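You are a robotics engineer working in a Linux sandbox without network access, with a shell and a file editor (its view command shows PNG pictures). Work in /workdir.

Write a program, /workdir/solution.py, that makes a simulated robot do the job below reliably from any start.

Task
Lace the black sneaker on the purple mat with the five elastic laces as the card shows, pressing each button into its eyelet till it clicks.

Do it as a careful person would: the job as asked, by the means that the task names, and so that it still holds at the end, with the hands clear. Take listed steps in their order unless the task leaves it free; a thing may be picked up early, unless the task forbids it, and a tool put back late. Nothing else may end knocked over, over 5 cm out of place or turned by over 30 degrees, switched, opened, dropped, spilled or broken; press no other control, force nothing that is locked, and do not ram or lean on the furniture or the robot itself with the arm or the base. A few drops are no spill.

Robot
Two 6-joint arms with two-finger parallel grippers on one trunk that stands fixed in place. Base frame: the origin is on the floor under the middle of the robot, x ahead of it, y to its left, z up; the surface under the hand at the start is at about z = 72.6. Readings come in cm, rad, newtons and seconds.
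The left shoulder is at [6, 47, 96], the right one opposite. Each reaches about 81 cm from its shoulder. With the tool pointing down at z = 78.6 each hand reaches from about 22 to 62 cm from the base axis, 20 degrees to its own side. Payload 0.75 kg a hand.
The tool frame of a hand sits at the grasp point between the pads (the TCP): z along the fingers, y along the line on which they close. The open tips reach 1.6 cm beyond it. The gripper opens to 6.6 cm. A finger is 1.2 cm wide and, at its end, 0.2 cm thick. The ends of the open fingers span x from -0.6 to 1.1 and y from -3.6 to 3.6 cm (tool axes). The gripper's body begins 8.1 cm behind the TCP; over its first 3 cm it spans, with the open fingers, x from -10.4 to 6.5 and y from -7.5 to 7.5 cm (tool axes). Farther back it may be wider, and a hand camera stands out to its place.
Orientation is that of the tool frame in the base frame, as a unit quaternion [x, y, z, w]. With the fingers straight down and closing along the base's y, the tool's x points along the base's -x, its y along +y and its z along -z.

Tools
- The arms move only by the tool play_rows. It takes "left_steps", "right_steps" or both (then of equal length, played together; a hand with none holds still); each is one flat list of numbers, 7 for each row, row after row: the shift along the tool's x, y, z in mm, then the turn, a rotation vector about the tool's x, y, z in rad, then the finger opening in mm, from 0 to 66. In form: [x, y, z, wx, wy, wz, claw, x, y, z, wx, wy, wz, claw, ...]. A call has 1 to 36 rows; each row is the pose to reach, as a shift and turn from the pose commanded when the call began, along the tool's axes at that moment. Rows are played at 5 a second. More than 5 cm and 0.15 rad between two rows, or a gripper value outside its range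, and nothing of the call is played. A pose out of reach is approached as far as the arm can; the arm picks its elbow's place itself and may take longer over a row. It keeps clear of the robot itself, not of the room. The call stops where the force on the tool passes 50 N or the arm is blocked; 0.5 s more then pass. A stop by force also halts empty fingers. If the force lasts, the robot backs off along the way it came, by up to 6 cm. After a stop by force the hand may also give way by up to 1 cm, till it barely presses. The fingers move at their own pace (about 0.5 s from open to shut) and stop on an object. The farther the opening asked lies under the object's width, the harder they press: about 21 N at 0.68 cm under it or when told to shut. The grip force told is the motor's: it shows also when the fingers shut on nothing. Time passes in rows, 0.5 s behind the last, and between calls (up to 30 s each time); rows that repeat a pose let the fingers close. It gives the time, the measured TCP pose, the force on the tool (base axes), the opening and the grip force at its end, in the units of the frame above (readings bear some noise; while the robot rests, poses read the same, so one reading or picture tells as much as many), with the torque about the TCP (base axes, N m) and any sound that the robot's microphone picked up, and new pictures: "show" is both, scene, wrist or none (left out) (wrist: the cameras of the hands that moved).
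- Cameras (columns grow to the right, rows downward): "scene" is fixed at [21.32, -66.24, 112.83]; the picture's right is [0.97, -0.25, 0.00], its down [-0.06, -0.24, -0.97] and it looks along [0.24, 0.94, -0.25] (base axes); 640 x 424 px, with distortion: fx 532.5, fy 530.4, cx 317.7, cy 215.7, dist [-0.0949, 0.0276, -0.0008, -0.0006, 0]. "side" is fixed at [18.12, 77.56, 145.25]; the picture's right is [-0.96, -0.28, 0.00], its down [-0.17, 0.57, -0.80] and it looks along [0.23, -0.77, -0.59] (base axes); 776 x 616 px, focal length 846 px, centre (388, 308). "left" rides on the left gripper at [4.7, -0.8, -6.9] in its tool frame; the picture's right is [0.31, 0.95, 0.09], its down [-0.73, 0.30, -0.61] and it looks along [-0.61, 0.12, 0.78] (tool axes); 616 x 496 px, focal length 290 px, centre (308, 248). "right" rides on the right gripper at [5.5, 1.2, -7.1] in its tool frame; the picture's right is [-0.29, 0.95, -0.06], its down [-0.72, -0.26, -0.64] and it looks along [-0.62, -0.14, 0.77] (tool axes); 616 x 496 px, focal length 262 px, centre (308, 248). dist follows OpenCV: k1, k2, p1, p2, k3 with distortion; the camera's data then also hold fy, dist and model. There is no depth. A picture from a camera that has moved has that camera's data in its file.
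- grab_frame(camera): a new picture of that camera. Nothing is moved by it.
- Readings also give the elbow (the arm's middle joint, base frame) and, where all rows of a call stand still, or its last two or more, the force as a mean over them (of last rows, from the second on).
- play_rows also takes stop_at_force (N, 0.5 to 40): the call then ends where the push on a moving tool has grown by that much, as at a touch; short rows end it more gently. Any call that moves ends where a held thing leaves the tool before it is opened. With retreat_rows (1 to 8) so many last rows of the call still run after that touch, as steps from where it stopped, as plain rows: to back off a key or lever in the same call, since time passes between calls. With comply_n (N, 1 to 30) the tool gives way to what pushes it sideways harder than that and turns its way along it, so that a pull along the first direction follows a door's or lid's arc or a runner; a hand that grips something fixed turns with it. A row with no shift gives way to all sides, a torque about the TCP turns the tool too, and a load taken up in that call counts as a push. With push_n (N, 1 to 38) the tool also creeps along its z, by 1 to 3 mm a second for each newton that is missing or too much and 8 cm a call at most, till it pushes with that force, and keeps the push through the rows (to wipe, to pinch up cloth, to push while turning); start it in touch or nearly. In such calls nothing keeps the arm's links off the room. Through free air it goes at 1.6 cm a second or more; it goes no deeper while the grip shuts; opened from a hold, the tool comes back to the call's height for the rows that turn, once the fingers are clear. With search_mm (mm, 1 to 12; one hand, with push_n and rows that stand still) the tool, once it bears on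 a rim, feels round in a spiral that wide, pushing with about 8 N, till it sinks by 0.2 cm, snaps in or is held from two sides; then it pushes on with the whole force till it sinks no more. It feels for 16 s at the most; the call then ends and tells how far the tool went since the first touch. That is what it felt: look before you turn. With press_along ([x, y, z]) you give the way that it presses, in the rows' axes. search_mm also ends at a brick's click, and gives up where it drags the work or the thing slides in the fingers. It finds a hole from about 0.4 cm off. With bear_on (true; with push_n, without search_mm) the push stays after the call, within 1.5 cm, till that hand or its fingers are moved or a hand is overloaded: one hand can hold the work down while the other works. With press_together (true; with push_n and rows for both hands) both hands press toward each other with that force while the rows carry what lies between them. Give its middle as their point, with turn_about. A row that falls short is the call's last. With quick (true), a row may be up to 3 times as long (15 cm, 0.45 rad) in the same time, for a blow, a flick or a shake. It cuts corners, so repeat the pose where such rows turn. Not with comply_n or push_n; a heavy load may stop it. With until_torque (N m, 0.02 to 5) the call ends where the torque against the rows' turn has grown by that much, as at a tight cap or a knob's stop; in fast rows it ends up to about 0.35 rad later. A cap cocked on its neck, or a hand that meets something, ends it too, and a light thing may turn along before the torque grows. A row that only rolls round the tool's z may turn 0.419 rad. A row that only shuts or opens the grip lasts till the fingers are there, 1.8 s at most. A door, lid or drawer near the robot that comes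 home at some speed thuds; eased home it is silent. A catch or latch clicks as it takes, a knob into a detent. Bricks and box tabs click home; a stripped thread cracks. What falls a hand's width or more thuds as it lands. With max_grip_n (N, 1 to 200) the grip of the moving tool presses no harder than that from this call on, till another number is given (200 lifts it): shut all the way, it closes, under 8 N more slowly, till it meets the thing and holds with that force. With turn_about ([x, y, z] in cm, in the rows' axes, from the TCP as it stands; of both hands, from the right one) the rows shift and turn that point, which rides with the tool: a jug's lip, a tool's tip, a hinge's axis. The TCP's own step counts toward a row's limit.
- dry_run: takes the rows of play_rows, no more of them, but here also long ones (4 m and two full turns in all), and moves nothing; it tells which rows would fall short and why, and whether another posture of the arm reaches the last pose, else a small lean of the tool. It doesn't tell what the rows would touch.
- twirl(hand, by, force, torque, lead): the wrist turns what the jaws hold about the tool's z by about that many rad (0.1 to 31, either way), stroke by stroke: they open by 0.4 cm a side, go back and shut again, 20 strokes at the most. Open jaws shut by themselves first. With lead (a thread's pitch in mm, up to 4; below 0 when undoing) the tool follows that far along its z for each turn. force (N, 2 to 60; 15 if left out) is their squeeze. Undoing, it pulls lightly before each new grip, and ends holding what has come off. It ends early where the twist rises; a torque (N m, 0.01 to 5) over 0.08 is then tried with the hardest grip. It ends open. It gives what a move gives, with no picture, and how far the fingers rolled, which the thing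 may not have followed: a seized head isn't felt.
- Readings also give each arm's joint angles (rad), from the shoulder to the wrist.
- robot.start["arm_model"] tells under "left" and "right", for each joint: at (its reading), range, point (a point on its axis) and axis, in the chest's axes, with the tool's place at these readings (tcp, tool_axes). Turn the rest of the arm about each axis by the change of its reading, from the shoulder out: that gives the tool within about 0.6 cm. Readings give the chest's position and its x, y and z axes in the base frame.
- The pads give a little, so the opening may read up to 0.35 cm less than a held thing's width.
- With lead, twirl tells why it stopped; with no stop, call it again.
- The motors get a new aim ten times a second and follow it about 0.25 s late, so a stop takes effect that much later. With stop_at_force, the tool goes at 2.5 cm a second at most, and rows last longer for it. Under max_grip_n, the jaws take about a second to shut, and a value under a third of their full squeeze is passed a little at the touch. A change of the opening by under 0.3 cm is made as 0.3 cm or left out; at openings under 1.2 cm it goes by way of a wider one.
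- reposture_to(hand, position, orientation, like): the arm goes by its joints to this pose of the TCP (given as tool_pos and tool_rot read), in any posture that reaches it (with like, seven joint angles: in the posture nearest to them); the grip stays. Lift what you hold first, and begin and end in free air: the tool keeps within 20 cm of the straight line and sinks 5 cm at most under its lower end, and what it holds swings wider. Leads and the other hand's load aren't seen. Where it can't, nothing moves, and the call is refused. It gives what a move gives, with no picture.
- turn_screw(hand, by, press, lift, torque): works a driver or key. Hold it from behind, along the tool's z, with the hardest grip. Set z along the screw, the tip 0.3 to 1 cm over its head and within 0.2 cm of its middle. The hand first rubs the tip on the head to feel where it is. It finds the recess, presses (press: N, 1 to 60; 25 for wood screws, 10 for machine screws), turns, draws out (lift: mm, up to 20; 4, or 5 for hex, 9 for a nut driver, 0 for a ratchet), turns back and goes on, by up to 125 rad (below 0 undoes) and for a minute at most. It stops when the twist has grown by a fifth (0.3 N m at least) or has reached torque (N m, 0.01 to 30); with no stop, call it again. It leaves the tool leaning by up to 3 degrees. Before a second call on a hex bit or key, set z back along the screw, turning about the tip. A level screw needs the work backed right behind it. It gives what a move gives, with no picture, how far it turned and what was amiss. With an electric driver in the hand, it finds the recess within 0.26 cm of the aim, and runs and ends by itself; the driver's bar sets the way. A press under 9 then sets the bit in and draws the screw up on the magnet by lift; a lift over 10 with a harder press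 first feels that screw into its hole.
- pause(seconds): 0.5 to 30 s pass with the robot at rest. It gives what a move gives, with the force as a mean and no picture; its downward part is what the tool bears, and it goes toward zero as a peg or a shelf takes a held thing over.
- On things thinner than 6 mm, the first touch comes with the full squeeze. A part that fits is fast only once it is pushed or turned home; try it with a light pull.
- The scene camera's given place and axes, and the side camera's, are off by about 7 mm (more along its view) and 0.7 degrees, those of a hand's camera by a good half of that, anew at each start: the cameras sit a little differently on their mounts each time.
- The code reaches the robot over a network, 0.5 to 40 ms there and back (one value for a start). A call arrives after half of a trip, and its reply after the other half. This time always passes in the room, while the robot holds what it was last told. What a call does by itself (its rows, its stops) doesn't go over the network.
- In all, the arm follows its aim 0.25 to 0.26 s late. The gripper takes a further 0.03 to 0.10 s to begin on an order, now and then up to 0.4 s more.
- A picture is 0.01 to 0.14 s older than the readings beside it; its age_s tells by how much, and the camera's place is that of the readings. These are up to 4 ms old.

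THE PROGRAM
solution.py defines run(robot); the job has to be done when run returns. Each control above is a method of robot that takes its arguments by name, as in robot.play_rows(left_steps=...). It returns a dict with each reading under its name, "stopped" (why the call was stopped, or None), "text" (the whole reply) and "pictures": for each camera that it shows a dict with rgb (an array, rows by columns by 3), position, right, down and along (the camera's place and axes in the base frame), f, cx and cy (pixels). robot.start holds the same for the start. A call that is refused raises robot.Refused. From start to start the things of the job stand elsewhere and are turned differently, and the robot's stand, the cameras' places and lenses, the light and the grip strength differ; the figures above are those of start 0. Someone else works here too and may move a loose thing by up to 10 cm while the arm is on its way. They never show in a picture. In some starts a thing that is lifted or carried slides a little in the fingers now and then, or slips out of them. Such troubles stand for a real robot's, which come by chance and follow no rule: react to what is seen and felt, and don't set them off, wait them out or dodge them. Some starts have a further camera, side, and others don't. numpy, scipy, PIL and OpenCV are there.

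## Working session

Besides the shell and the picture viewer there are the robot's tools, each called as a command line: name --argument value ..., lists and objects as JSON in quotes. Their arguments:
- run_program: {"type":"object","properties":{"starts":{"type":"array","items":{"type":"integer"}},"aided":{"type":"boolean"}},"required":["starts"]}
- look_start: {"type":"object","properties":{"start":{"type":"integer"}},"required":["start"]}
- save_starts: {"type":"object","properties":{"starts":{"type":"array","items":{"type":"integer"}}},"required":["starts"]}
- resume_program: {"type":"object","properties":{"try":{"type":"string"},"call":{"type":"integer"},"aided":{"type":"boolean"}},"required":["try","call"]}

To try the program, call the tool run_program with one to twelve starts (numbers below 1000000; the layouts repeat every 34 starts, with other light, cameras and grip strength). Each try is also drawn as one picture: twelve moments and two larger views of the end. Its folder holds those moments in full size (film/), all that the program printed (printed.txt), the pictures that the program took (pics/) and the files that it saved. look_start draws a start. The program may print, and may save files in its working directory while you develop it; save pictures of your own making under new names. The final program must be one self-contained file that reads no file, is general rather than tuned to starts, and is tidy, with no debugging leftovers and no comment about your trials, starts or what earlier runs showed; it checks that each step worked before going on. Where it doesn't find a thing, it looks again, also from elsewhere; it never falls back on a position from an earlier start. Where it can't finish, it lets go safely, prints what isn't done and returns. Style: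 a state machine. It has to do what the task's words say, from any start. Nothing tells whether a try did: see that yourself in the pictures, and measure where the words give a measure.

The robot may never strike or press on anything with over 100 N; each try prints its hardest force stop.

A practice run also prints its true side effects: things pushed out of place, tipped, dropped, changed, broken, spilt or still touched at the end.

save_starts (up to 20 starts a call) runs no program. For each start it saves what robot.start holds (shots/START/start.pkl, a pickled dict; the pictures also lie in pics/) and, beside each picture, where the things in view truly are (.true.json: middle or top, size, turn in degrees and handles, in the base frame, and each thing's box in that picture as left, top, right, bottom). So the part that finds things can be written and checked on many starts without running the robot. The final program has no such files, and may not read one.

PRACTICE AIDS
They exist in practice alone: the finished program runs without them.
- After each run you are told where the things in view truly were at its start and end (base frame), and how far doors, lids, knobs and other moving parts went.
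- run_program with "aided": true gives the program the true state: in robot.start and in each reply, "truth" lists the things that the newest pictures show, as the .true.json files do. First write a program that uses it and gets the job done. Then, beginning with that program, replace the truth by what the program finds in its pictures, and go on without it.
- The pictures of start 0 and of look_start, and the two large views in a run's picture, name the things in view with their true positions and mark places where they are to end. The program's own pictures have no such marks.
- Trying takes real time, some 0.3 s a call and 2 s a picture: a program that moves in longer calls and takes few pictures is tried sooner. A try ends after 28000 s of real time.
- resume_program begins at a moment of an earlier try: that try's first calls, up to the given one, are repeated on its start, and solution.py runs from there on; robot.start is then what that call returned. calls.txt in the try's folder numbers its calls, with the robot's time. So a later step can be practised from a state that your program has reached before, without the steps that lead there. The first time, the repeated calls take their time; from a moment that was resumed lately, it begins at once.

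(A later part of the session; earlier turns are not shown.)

```bash
cd /workdir && cat src/50_postures.py; cat tools/ed.py; cat tools/dbg.py
```

```text
# ---------------------------------------------------------------- choosing postures

def grip_frame(lean):
    """Where a button is to sit in the tool frame when its stud leans by this angle toward the camera."""
    axes = about_y(lean)
    return frame(axes, np.array([TIP_X + 0.11, 0, TIP_Z]) - (HEAD_HALF - 0.2 - 0.39 * np.sin(lean)) * axes[:, 2])


def jut(held):
    """How far a button's head stands out beyond the fingertips."""
    return HEAD_HALF - carry(inverse(held), CORNER)[2]


def lean_of(held):
    return np.arctan2(held[0, 2], held[2, 2])


def well_held(held, slack=0.0):
    """Whether a button sits on the pads so that it can be pushed into an eyelet."""
    off = abs(np.array([jut(held) - 0.315, carry(inverse(held), CORNER)[0] - 0.22, held[1, 3]]))
    return np.all(off - slack < [0.265, 0.25, 0.13]) and 0.15 < lean_of(held) < 0.75


def lifted(button, height):
    return button @ frame(None, [0, 0, -height])


def strain(q):
    """How near a posture is to a stretched arm, a straight wrist or the end of a joint."""
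    near = [(1.15 - q[2]) / 0.15, (0.55 - q[4]) / 0.15, (abs(q[3]) - 2.6) / 0.3, *(0.12 - np.minimum(q - JOINT_LOW, JOINT_HIGH - q)) / 0.06]
    return np.sum(np.maximum(near, 0) ** 2)


def rolls_round(start, goal):
    """Whether the hand has to roll the long way round between two postures."""
    return abs(goal[3] + goal[5] - start[3] - start[5]) > 4.7


def best_posture(hand, choices):
    """Among (cost, tool pose, label), the one with the least cost and strain, as (total, joints, label)."""
    found = [(cost + strain(q) + lack(body_room(pose), 2.2, 0.4) + 10 * rolls_round(hand.q, q), q, label)
             for cost, pose, label in choices for q in hand.chain.postures(pose) if q[4] > 0]
    if not found:
        raise Setback(f'the {hand.name} hand cannot reach the place')
    return min(found, key=lambda f: f[0])


def leaned(pose, most):
    """Choices of tool poses that lean by up to so much about the fingertips."""
    nip = frame(None, NIP)
    ticks = np.linspace(-most, most, 5)
    return [((a * a + b * b) / 0.1 ** 2, pose @ nip @ frame(spin([a, b, 0])) @ inverse(nip), None) for a in ticks for b in ticks]


def posture_near(hand, pose, most=0.3):
    """A posture for this tool pose that leans by up to so much, or by more where it must."""
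    return best_posture(hand, leaned(pose, most) + [(cost + 20, *rest) for cost, *rest in leaned(pose, 0.5)])[1]


def pointing(place, azimuth, tilt, camera_side):
    return frame(axes_along(heading(azimuth, tilt), camera_side), place) @ frame(None, -NIP)


def stance(hand, place, inward, tilt, camera_side=(-1, 0.3, -0.5)):
    """The posture with the fingertips at place, pointing inward by so much from ahead; y counts toward the hand's own side."""
    mirror = np.array([1, hand.side, 1])
    return posture_near(hand, pointing(mirror * place, -hand.side * inward, tilt, mirror * camera_side))


def finger_room(tool, points, gap):
    """The free space between these points and the fingers."""
    x, y, z = carry(inverse(tool), points).T
    back = TIP_Z - z
    return np.max([-back, x - 0.91 - 0.2 * back, (-0.08 - 0.36 * back - x) / 1.06, (abs(y) - gap / 2 - 0.16 - 0.44 * back) / 1.09], axis=0).min()


def shoe_room(tool, shoe):
    """The free space between a hand's body and the shoe, the table, or what stands behind the heel."""
    x, y, z = carry(inverse(shoe) @ tool, BALLS[2:, :3]).T
    off_shoe = np.hypot(np.maximum(abs(y) - 3.5, 0), np.maximum(z - np.minimum(5, 3.8 + 0.3 * x), 0))
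    return (np.min([off_shoe, z + 1.5, 16 - x], axis=0) - BALLS[2:, 3]).min()


def body_room(tool):
    """The free space between a hand and the edge of the robot's own deck."""
    x, _, z = (carry(tool, BALLS[:, :3]) - DECK_EDGE).T
    return (np.hypot(np.maximum(x, 0), np.maximum(z, 0)) + np.minimum(np.maximum(x, z), 0) - BALLS[:, 3]).min()


def lack(room, wanted, scale):
    return (max(wanted - room, 0) / scale) ** 2


def seat_for(hand, held, k, laced, partner=None):
    """How a hand best puts its button into eyelet k, clear of the partner's tool: the cost, and the button's pose in the shoe's frame."""
    heads = np.vstack([carry(seat(n), HEAD[::2]) for n in laced]) if laced else None
    choices = []
    for yaw, tilt in itertools.product(np.arange(-0.6, 1.21, 0.15), (0, 0.06, 0.12, 0.18, -0.08)):
        pose = seat(k) @ frame(about_z(hand.side * yaw) @ about_y(-tilt), STUD_END) @ frame(None, -STUD_END)
        tool = pose @ inverse(held)
        cost = (yaw / 0.7) ** 2 + (tilt / 0.07) ** 2 + (lack(finger_room(tool, heads, 1.5), 0.45, 0.12) if laced else 0)
        cost += 0 if partner is None else lack(room_between(tool, partner), 2.4, 0.5)
        choices.append((cost, hand.shoe @ lifted(pose, 1.0) @ inverse(held), pose))
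    cost, _, pose = best_posture(hand, choices)
    return cost, pose


def waiting_pose(hand, k, colour, partner, button):
    """Where a hand waits beside eyelet k, clear of the partner's tool that holds the other button; all in the shoe's frame."""
    choices = []
    for out, ahead, up in itertools.product((-0.4, 0.4, 1.2), (-1.2, 0, 1.2), (2.6, 3.4)):
        place = EYELETS[k] + [ahead, hand.side * out, up + 0.3 * ahead]
        stretch = lack(SPAN[colour] - np.linalg.norm(place - button[:3, 3]), 0, 0.9) + (3.4 - up) / 2
        for inward, tilt, roll in itertools.product(np.arange(1.2, 2.3, 0.25), (0.6, 0.8, 1.0, 1.2), (-0.5, 0, 0.5)):
            tool = pointing(place, -hand.side * inward, tilt, [-1, 0, roll])
            cost = (stretch + lack(room_between(tool, partner), 2.5, 0.5) + lack(shoe_room(tool, np.eye(4)), 1.5, 0.5)
                    + tilt ** 2 + roll ** 2)
            choices.append((cost, hand.shoe @ tool, tool))
    return best_posture(hand, sorted(choices, key=lambda c: c[0])[:300])[2]


def vantage(tools, points):
    """The shift of the hands from these tool poses that gives their cameras the best sight of the points."""
    around = 1.5 * np.array([[1, 0, 0], [-1, 0, 0], [0, 1, 0], [0, -1, 0]])

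    def cost(shift):
        views = [copy.copy(hand.view).place(shifted(tool, shift), hand.camera_fix) for hand, tool in tools.items()]
        for view, hand in zip(views, tools):
            view.gap, view.screens = max(hand.opening, 2 * HEAD_RADIUS), []
        return sum(1 - view.clear(points[:, None] + around).mean() for view in views) + 0.03 * np.linalg.norm(shift)

    return min(np.array(list(itertools.product((-8, -6, -4, -2, 0), (-2, 0, 2, 4), (4.0, 6.5, 9)))), key=cost)


def likeliest_hole(misses):
    """Where to aim next, beside the hole as it is seen, after the stud has met the rim at these places."""
    ticks = np.arange(-0.6, 0.61, 0.05)
    places = np.array(list(itertools.product(ticks, ticks)))

    def enters(spots):
        return 0.4 - 0.4 * np.tanh((np.linalg.norm(places - spots[:, None], axis=-1) - 0.15) / 0.08)

    belief = (1 + np.sum((places / [0.15, 0.13]) ** 2, axis=1)) ** -2.5
    belief *= np.prod(1 - enters(np.reshape(misses, (-1, 2))), axis=0)
    return places[np.argmax(enters(places) @ belief)]


def sub(p,*pairs):
    p='/workdir/'+p; s=open(p).read()
    for a,b in pairs:
        assert a in s,(p,a)
        s=s.replace(a,b)
    open(p,'w').write(s)
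def span(p,a,b,new):
    p='/workdir/'+p; s=open(p).read(); i=s.index(a); j=s.index(b,i); open(p,'w').write(s[:i]+new+s[j:])
G,A,V,F,P,J=['src/%s.py'%n for n in ('10_geometry','20_arm','30_vision','40_find','50_postures','60_job')]


# ---- debugging aids (not part of the final program)
import pickle as _pickle, traceback as _traceback
def _slim(rep):
    rep = dict(rep)
    rep['pictures'] = {k: {**p, 'rgb': cv2.imencode('.jpg', np.ascontiguousarray(p['rgb'][..., ::-1]), [cv2.IMWRITE_JPEG_QUALITY, 93, cv2.IMWRITE_JPEG_SAMPLING_FACTOR, cv2.IMWRITE_JPEG_SAMPLING_FACTOR_444])[1]} for k, p in (rep.get('pictures') or {}).items()}
    return rep
class Spy:
    def __init__(self, robot):
        self._r = robot; self.start = robot.start; self.Refused = robot.Refused; self.log = [('start', {}, _slim(robot.start))]
        self.f = open('debug.txt', 'w'); self.truth = robot.start.get('truth'); self.time = robot.start.get('time_s'); self.states = []
    def __getattr__(self, name):
        def call(**kw):
            rep = getattr(self._r, name)(**kw)
            self.log.append((name, kw, _slim(rep)))
            if isinstance(rep, dict) and rep.get('truth'): self.truth = rep['truth']
            if isinstance(rep, dict) and 'time_s' in rep: self.time = rep['time_s']
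            return rep
        return call
    def note(self, *a):
        if a[0] == 'STATE': self.states.append((len(self.log) - 1, a[1], _snapshot(JOB)))
        with np.printoptions(precision=2, suppress=True, linewidth=200):
            print(f'[{len(self.log)-1} t={self.time}]', *[round(x, 3) if isinstance(x, float) else x for x in a], file=self.f, flush=True)
    def save(self):
        _pickle.dump(self.log, open('log.pkl', 'wb')); _pickle.dump(self.states, open('states.pkl', 'wb'))
RESUME = None
def _convert(x, f):
    if isinstance(x, dict): return {_convert(k, f): _convert(v, f) for k, v in x.items()}
    if isinstance(x, (list, tuple, set)): return type(x)(_convert(v, f) for v in x)
    return f(x)
def _snapshot(job):
    plain = lambda o, skip: _convert({k: v for k, v in vars(o).items() if k not in skip}, lambda x: '@' + x.name if isinstance(x, Hand) else x)
    return _pickle.dumps((job.first, plain(job, ('rig', 'first', 'calibrate')), plain(job.rig, ('robot',)), [plain(h, ('chain', 'view', 'sightings')) for h in job.rig.hands]))
_init = Job.__init__
def _init_job(job, robot):
    global JOB
    JOB = job
    if RESUME:
        first, attrs, rig, hands = _pickle.loads(RESUME[1]); robot.start = {**first, **robot.start}; robot.log[0] = ('start', {}, _slim(robot.start))
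    job.first = {k: v for k, v in robot.start.items() if k not in ('pictures', 'truth', 'text')}
    _init(job, robot)
    if RESUME:
        for o, d in zip((job, job.rig, *job.rig.hands), (attrs, rig, *hands)):
            vars(o).update(_convert(d, lambda x: getattr(job.rig, x[1:]) if isinstance(x, str) and x[:1] == '@' else x))
        for h in job.rig.hands: job.rig.look(h)
        job.calibrate = getattr(job, RESUME[0])
Job.__init__ = _init_job
def truth_near(hand):
    B = [t for t in (SPY.truth or []) if 'button' in t['name']]
    if not B: return ''
    t = min(B, key=lambda t: np.linalg.norm(np.array(t['centre']) - carry(hand.pose, NIP)))
    return t['centre'], t['tilt']
experiment = run
def run(robot):
    global note, SPY
    SPY = spy = Spy(robot); note = spy.note
    try:
        experiment(spy)
    except Exception:
        note(_traceback.format_exc()); print(_traceback.format_exc()[-600:])
    finally:
        spy.save()
```

```bash
cd /workdir && cat tools/d.sh; ls runs | grep 037; grep -n -E "SETBACK" runs/037_*/debug.txt runs/035_*/debug.txt runs/033_*/debug.txt | cut -c1-140
```

```text
#!/bin/bash
# d.sh run first last [pattern]: debug lines between two calls
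awk -v a=$2 -v b=$3 '{n=substr($1,2)+0; if(n>=a&&n<=b)print}' /workdir/runs/$1/debug.txt | grep -E "${4:-\] [a-zA-Z]}" | sed -E 's/ t=[0-9.]*//; s/  +/ /g; s/\[ /[/g; s/ \]/]/g; s/([ [-])0\./\1./g' | cut -c1-${W:-170}
037_start208
037_start214
037_start215
037_start216
037_start217
037_start218
037_start219
037_start220
037_start221
037_start222
037_start223
037_start224
runs/037_start214/debug.txt:465:[235 t=532.6] SETBACK the eyelets are not in sight
runs/037_start214/debug.txt:521:[246 t=565.5] SETBACK the shoe is not where it was
runs/037_start219/debug.txt:128:[62 t=129.4] SETBACK stopped in row 4 (right hand): the force on the tool passed its limit at 50 N (the read
runs/037_start219/debug.txt:451:[227 t=447.6] SETBACK the button has shifted in the fingers
runs/037_start219/debug.txt:491:[248 t=477.8] SETBACK the button has shifted in the fingers
runs/037_start219/debug.txt:496:[253 t=484.6] SETBACK the shoe is not where it was
runs/037_start219/debug.txt:501:[258 t=491.7] SETBACK the shoe is not where it was
runs/037_start219/debug.txt:508:[264 t=500.1] SETBACK the shoe is not where it was
runs/037_start220/debug.txt:503:[256 t=546.2] SETBACK the eyelets are not in sight
runs/037_start222/debug.txt:215:[108 t=230.1] SETBACK the button has shifted in the fingers
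runs/037_start223/debug.txt:738:[368 t=685.5] SETBACK the button does not click
runs/035_start208/debug.txt:483:[259 t=546.8] SETBACK the button has shifted in the fingers
runs/035_start208/debug.txt:495:[268 t=560.2] SETBACK stopped in row 2 (right hand): the force on the tool passed its limit at 52 N (the rea
runs/035_start208/debug.txt:505:[276 t=570.8] SETBACK stopped in row 2 (right hand): the force on the tool passed its limit at 50 N (the rea
runs/035_start208/debug.txt:517:[285 t=583.0] SETBACK stopped in row 3 (right hand): the force on the tool passed its limit at 50 N (the rea
runs/035_start208/debug.txt:531:[295 t=596.2] SETBACK stopped in row 2 (right hand): the force on the tool passed its limit at 60 N (the rea
runs/035_start208/debug.txt:541:[303 t=607.4] SETBACK stopped in row 5 (right hand): the force on the tool passed its limit at 52 N (the rea
runs/035_start210/debug.txt:230:[115 t=230.4] SETBACK the button has shifted in the fingers
runs/033_start125/debug.txt:455:[248 t=549.4] SETBACK the shoe is not where it was
runs/033_start127/debug.txt:244:[121 t=248.8] SETBACK the button does not click
runs/033_start127/debug.txt:249:[122 t=250.5] SETBACK the button has come out of its eyelet
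```

```bash
cd /workdir && tools/d.sh 037_start214 226 262 'identify|follow|STATE|SETB|carry'; echo; tools/d.sh 037_start220 247 268 'identify|follow|STATE|SETB|carry'
```

```text
[227] STATE carry
[228] identify left 4 [-.01 .04 -.04 . . .] [0, 1, 2, 3, 4, 5, 6, 7, 8] [] 3.589 5.81
[228] identify right 4 [2.06 -.35 .75 -.03 .01 -.04] [7, 8, 9] [] 1.104 1.033
[228] identify right 13 [2.44 -.42 1.05 -.01 .04 -.28] [8] [7, 9] -.069 .031
[229] identify left 4 [-.01 .08 . . . .] [0, 1, 2, 3, 4, 5, 6, 7, 8, 9] [] 4.536 6.42
[229] identify right 4 [2.18 .08 .96 -.02 -.04 -.06] [1, 9] [] .365 .193
[229] identify right 13 [2.18 .08 .96 -.02 -.04 -.06] [1, 9] [] .521 .335
[230] identify left 4 [.43 -.14 .2 .01 . .] [1, 2, 3, 4, 7, 8, 9] [] 2.927 4.432
[230] identify right 4 [1.56 1.5 -.44 -.03 -.05 -.04] [2, 3, 4] [] .673 .546
[230] identify right 13 [1.84 6.24 -.24 -.09 -. -.14] [7] [8] -.086 .175
[231] identify left 4 [-.94 -.23 -.5 -.03 .01 -.01] [0, 1, 2, 3, 4, 6, 7, 8, 9] [] 3.758 4.666
[231] identify right 4 [2.36 1.31 1.74 -.06 -.04 .15] [0, 2] [1] .248 .678
[231] identify right 13 [1.78 .18 1.1 -.04 .03 -.02] [] [0, 1] -.548 .369
[232] identify left 4 [.75 -.01 .34 .03 -. .01] [2, 3, 4, 8, 9] [] 1.932 1.558
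[232] identify right 4 [1.2 1.37 1.04 .02 -.05 -.01] [0, 1, 5, 6, 7] [] 2.283 2.436
[233] identify left 4 [-.13 .27 .06 -.01 -.01 -.] [1, 2, 3, 5, 6] [8] 2.038 4.635
[233] identify right 4 [.27 -.95 -.64 -.05 .04 -.] [5] [] .348 .729
[233] identify right 13 [1.52 -.04 .45 -.11 -.05 .07] [] [7, 8] -.647 .374
[234] identify left 4 [.07 -.04 -.01 -. -.01 -.] [1, 2, 3, 4, 5, 6, 7, 8] [9] 2.651 4.486
[234] identify right 4 [.19 -.14 -1.61 -.05 .04 .08] [5] [] .122 .393
[234] identify right 13 [1.8 .44 -.42 .02 .06 -.05] [] [9] -.566 .14
[235] identify left 4 [.04 -.28 -.21 -.01 .01 -.01] [2, 3, 4, 8, 9] [] 2.098 2.363
[235] identify right 4 [-.1 .24 .2 -.02 .01 .] [0, 1, 3, 4, 5, 6] [] 2.387 2.982
[235] SETBACK the eyelets are not in sight
[235] STATE recover
[237] STATE carry
[238] identify left 4 [.04 .32 .26 .01 -.01 .01] [0, 1, 6, 7, 8] [3, 9] 1.153 3.485
[238] identify left 13 [.04 .32 .26 .01 -.01 .01] [0, 1, 6, 7, 8] [3, 9] 1.158 3.348
[238] identify right 4 [.22 -1.39 -.77 -.07 .02 -.04] [1, 5] [] .673 .663
[238] identify right 13 [1.99 -.04 1.11 -.14 .02 .03] [] [8] -.413 .033
[239] identify left 4 [.05 .37 .24 .01 -.01 .01] [0, 1, 2, 3, 5, 6, 7, 8, 9] [] 3.097 4.822
[239] identify right 4 [-.13 -.83 -.32 -.02 .04 .] [1, 2] [] .481 .323
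[239] identify right 13 [1.6 -1.22 .56 -.07 .03 -.06] [1] [] .261 .318
[240] identify left 4 [.34 -.06 .18 .01 . .] [1, 2, 3, 4, 7, 8, 9] [] 2.603 2.586
[240] identify right 4 [-.55 -.17 -.98 .01 .01 .01] [0, 1, 5, 6] [] 1.767 1.941
[241] identify left 4 [-.34 .04 -.08 -.01 -.01 .] [0, 1, 2, 5, 6] [3, 7, 8, 9] .24 2.934
[241] identify left 13 [-.34 .04 -.08 -.01 -.01 .] [0, 1, 2, 5, 6] [3, 7, 8, 9] .246 2.881
[241] identify right 4 [1.06 -1.53 -1.5 -.1 .05 -.1] [5] [1, 2] -.235 .276
[241] identify right 13 [2.12 .48 .21 -.05 . -.] [] [8, 9] -.578 .041
[242] identify left 4 [-.81 -.2 -.32 -.03 .01 -.01] [0, 1, 2, 3, 4, 6, 7, 8, 9] [] 4.009 5.614
[242] identify right 4 [.97 -.74 .96 -.06 .02 -.03] [6, 7, 8] [] .918 1.051
[242] identify right 13 [.97 -.74 .96 -.06 .02 -.03] [6, 7, 8] [] .988 1.054
[243] identify left 4 [.25 -.1 -.02 .03 .01 .01] [3, 4, 8, 9] [] 1.726 1.435
[243] identify right 4 [.73 -.11 .83 . -.02 -.01] [0, 1, 2, 5, 6, 7, 8] [] 2.666 3.31
[244] identify left 4 [.22 .37 .21 -.01 -.03 -.] [0, 1, 6, 7] [3, 9] .991 3.616
[244] identify left 13 [.22 .37 .21 -.01 -.03 -.] [0, 1, 6, 7] [3, 9] .997 3.295
[244] identify right 4 [.32 -1.27 -1.04 -.08 -.02 -.07] [1, 5] [2] .458 .75
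[244] identify right 13 [1.75 -.56 -.07 -.11 .03 .01] [] [] -.031 .248
[245] identify left 4 [.21 .29 .16 -.01 -.02 -.] [0, 1, 2, 3, 5, 6, 7, 8] [4] 2.392 4.394
[245] identify right 4 [.04 -.73 -.36 -.02 .01 -.02] [0, 2, 5, 6] [] 2.196 1.972
[246] follow left [-.05 .08 -.05 . . -.] [1, 4, 5] [7, 8, 9] .271 3.112
[246] follow right [-.14 .16 .12 -.01 .02 .01] [] [0, 1, 5, 7, 8, 9] -1.505 .247
[246] SETBACK the shoe is not where it was
[246] STATE recover
[248] STATE carry
[249] identify left 4 [-.2 -.12 -.05 -.01 -. -.] [0, 1, 2, 3, 4, 5, 6, 7, 8, 9] [] 3.577 5.734
[249] identify right 4 [.34 -.02 .24 .01 -. .] [0, 1, 2, 5, 7] [] 1.822 2.064
[250] follow left [.07 .1 .04 . -.01 .01] [0, 1, 2, 4, 5, 6] [] 2.447 4.796
[250] follow right [-.02 -.3 -.09 -.01 .02 -.] [1, 5, 6, 7, 8] [] 1.593 2.676
[251] follow left [. .11 -.02 -.02 -. -.02] [0, 2, 4, 5] [6] 1.293 3.177
[251] follow right [.03 -.19 -.13 . -. -.] [1, 6, 7, 8] [0] 1.708 3.008
[251] carry [. -2. 6.5] [-1.23 .77 1.28 .72 .9 -1.73] [.65 .59 1.59 .78 1.02 .18] 1.964
[251] STATE press
[259] STATE let_go

[248] STATE carry
[249] identify left 4 [.19 .15 .13 .01 -.01 .01] [0, 1, 2, 5, 6, 7, 8] [4] 2.116 3.785
[249] identify right 4 [1.67 -.06 -.73 -.05 -. -.14] [5, 6] [] .489 .331
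[249] identify right 13 [1.67 -.06 -.73 -.05 -. -.14] [5, 6] [] .587 .864
[250] identify left 4 [.22 .02 .06 . -. .] [0, 1, 2, 3, 4, 5, 6, 7, 8, 9] [] 3.899 5.249
[250] identify right 4 [1.5 1.1 -.07 .01 .02 -.15] [3, 4] [] .423 .198
[250] identify right 13 [-.34 -.13 -.67 -.04 . .01] [] [] -.206 .058
[251] identify left 4 [.15 -.04 -.09 -. .01 -.] [1, 2, 3, 4, 6, 7, 8, 9] [] 3.04 3.35
[251] identify right 4 [1.65 1.44 -.34 . . -.03] [5] [] .399 .857
[251] identify right 13 [1.72 -.07 .34 -.01 .01 -.01] [] [5] -.125 .821
[252] identify left 4 [-.06 .05 .14 -.03 . -.01] [1, 2, 3, 4, 6, 7, 8, 9] [] 3.005 4.279
[252] identify right 4 [2.05 1.74 -.98 -.04 .03 -.05] [5, 6] [] .546 .163
[252] identify right 13 [1.69 1.05 .84 -.02 .02 -.02] [5, 6] [] .59 1.19
[253] identify left 4 [-.21 .13 -.06 .03 .02 .03] [4] [] .361 .51
[253] identify left 13 [-.21 .13 -.06 .03 .02 .03] [4] [] .362 .376
[253] identify right 4 [1.95 1.28 .46 .07 -.06 -.03] [0, 1, 2, 5, 6, 7, 8] [] 2.977 4.44
[254] identify left 4 [-.14 -.04 -.11 .01 -.01 .] [1, 2, 3, 4, 6, 7, 8, 9] [] 2.662 4.27
[254] identify right 4 [-.12 -.79 .16 -.02 -.02 -.02] [0, 5, 6] [] 1.521 1.488
[254] identify right 13 [-.12 -.79 .16 -.02 -.02 -.02] [0, 5, 6] [] 1.552 1.518
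[255] identify left 4 [.31 .22 -.06 .02 .01 .02] [3, 4, 9] [] 1.304 1.051
[255] identify left 13 [.33 .22 -.07 .02 .01 .02] [3, 4, 9] [] 1.306 .954
[255] identify right 4 [.25 .27 .58 -.01 -.02 -.01] [0, 1, 5, 6, 7] [] 2.332 2.446
[256] identify left 4 [.11 -.02 .12 -. -. .] [0, 1, 2, 3, 4, 5, 6, 7, 8, 9] [] 3.262 4.749
[256] identify right 4 [-.16 -2.26 .34 -.03 .08 -.24] [5] [] .274 .15
[256] identify right 13 [1.58 -.17 .49 -.07 .11 -.01] [] [] -.184 .4
[256] SETBACK the eyelets are not in sight
[256] STATE recover
[258] STATE carry
[259] identify left 4 [-.18 -.01 -.03 .01 -.01 .01] [0, 1, 2, 3, 5, 6, 7, 8] [] 2.906 4.764
[259] identify right 4 [-.41 -1.17 -.46 -.01 -.01 -.01] [0, 2, 5, 6] [] 1.619 1.812
[260] follow left [-.13 .03 -.09 -. . -.01] [0, 1, 2, 4, 5, 6, 7] [8] 1.512 4.001
[260] follow right [-.13 -.24 -.14 . .02 -.] [0, 1, 5, 6, 9] [] 2.103 3.152
[261] follow left [.06 . -.05 -.02 -. -.02] [1, 5] [3, 7] .254 2.372
[261] follow right [-.09 -.2 .07 -.02 .02 .] [0, 1, 5] [] 1.387 2.799
[261] carry [. . 4.] [-1.19 .84 1.12 .68 .83 -1.32] [.5 .71 1.46 .87 1.21 -.17] 2.564
[261] STATE press
```

```bash
cd /workdir && python3 tools/v.py 037_start214 60 1 3 r228 r229 r232 r233 r245 r246 2>&1 | tail -3; cat tools/v.py
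```

```text
"""v.py run r k cols hand:i ... : crops round the fingertips"""
exec(open('/workdir/tools/show.py').read())
log=load(sys.argv[1]); r,k,cols=map(int,sys.argv[2:5]); ims=[]
for a in sys.argv[5:]:
    h={'l':'left','r':'right','s':'scene','d':'side'}[a[0]]; i=int(a[1:])
    while h not in log[i][2]['pictures']: i-=1
    if a[0] in 'sd' or r==0:
        im=pic(log,i,h)['rgb']
        if r: im=cv2.resize(im,None,fx=2*r*k/im.shape[1],fy=2*r*k/im.shape[1],interpolation=cv2.INTER_AREA)
        cv2.putText(im,a,(4,14),0,0.5,(255,255,0)); ims.append(im); continue
    H=view_at(log,i,h); v=H.view
    ims.append(crop(v,v.project(carry(H.pose,[0.4,0,2.0])),r,k,label=a[0]+str(i),gain=1.2))
grid(ims,cols,'/workdir/view/a.png')
```

View /workdir/view/a.png

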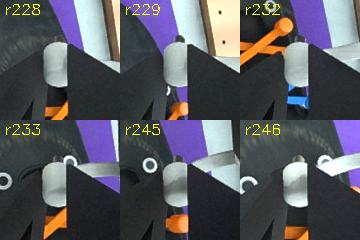

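```bash
cd /workdir && python3 tools/v.py 037_start214 0 1 2 r228 r233 r245 r246 2>&1 | tail -3
```

```text
(no output)
```

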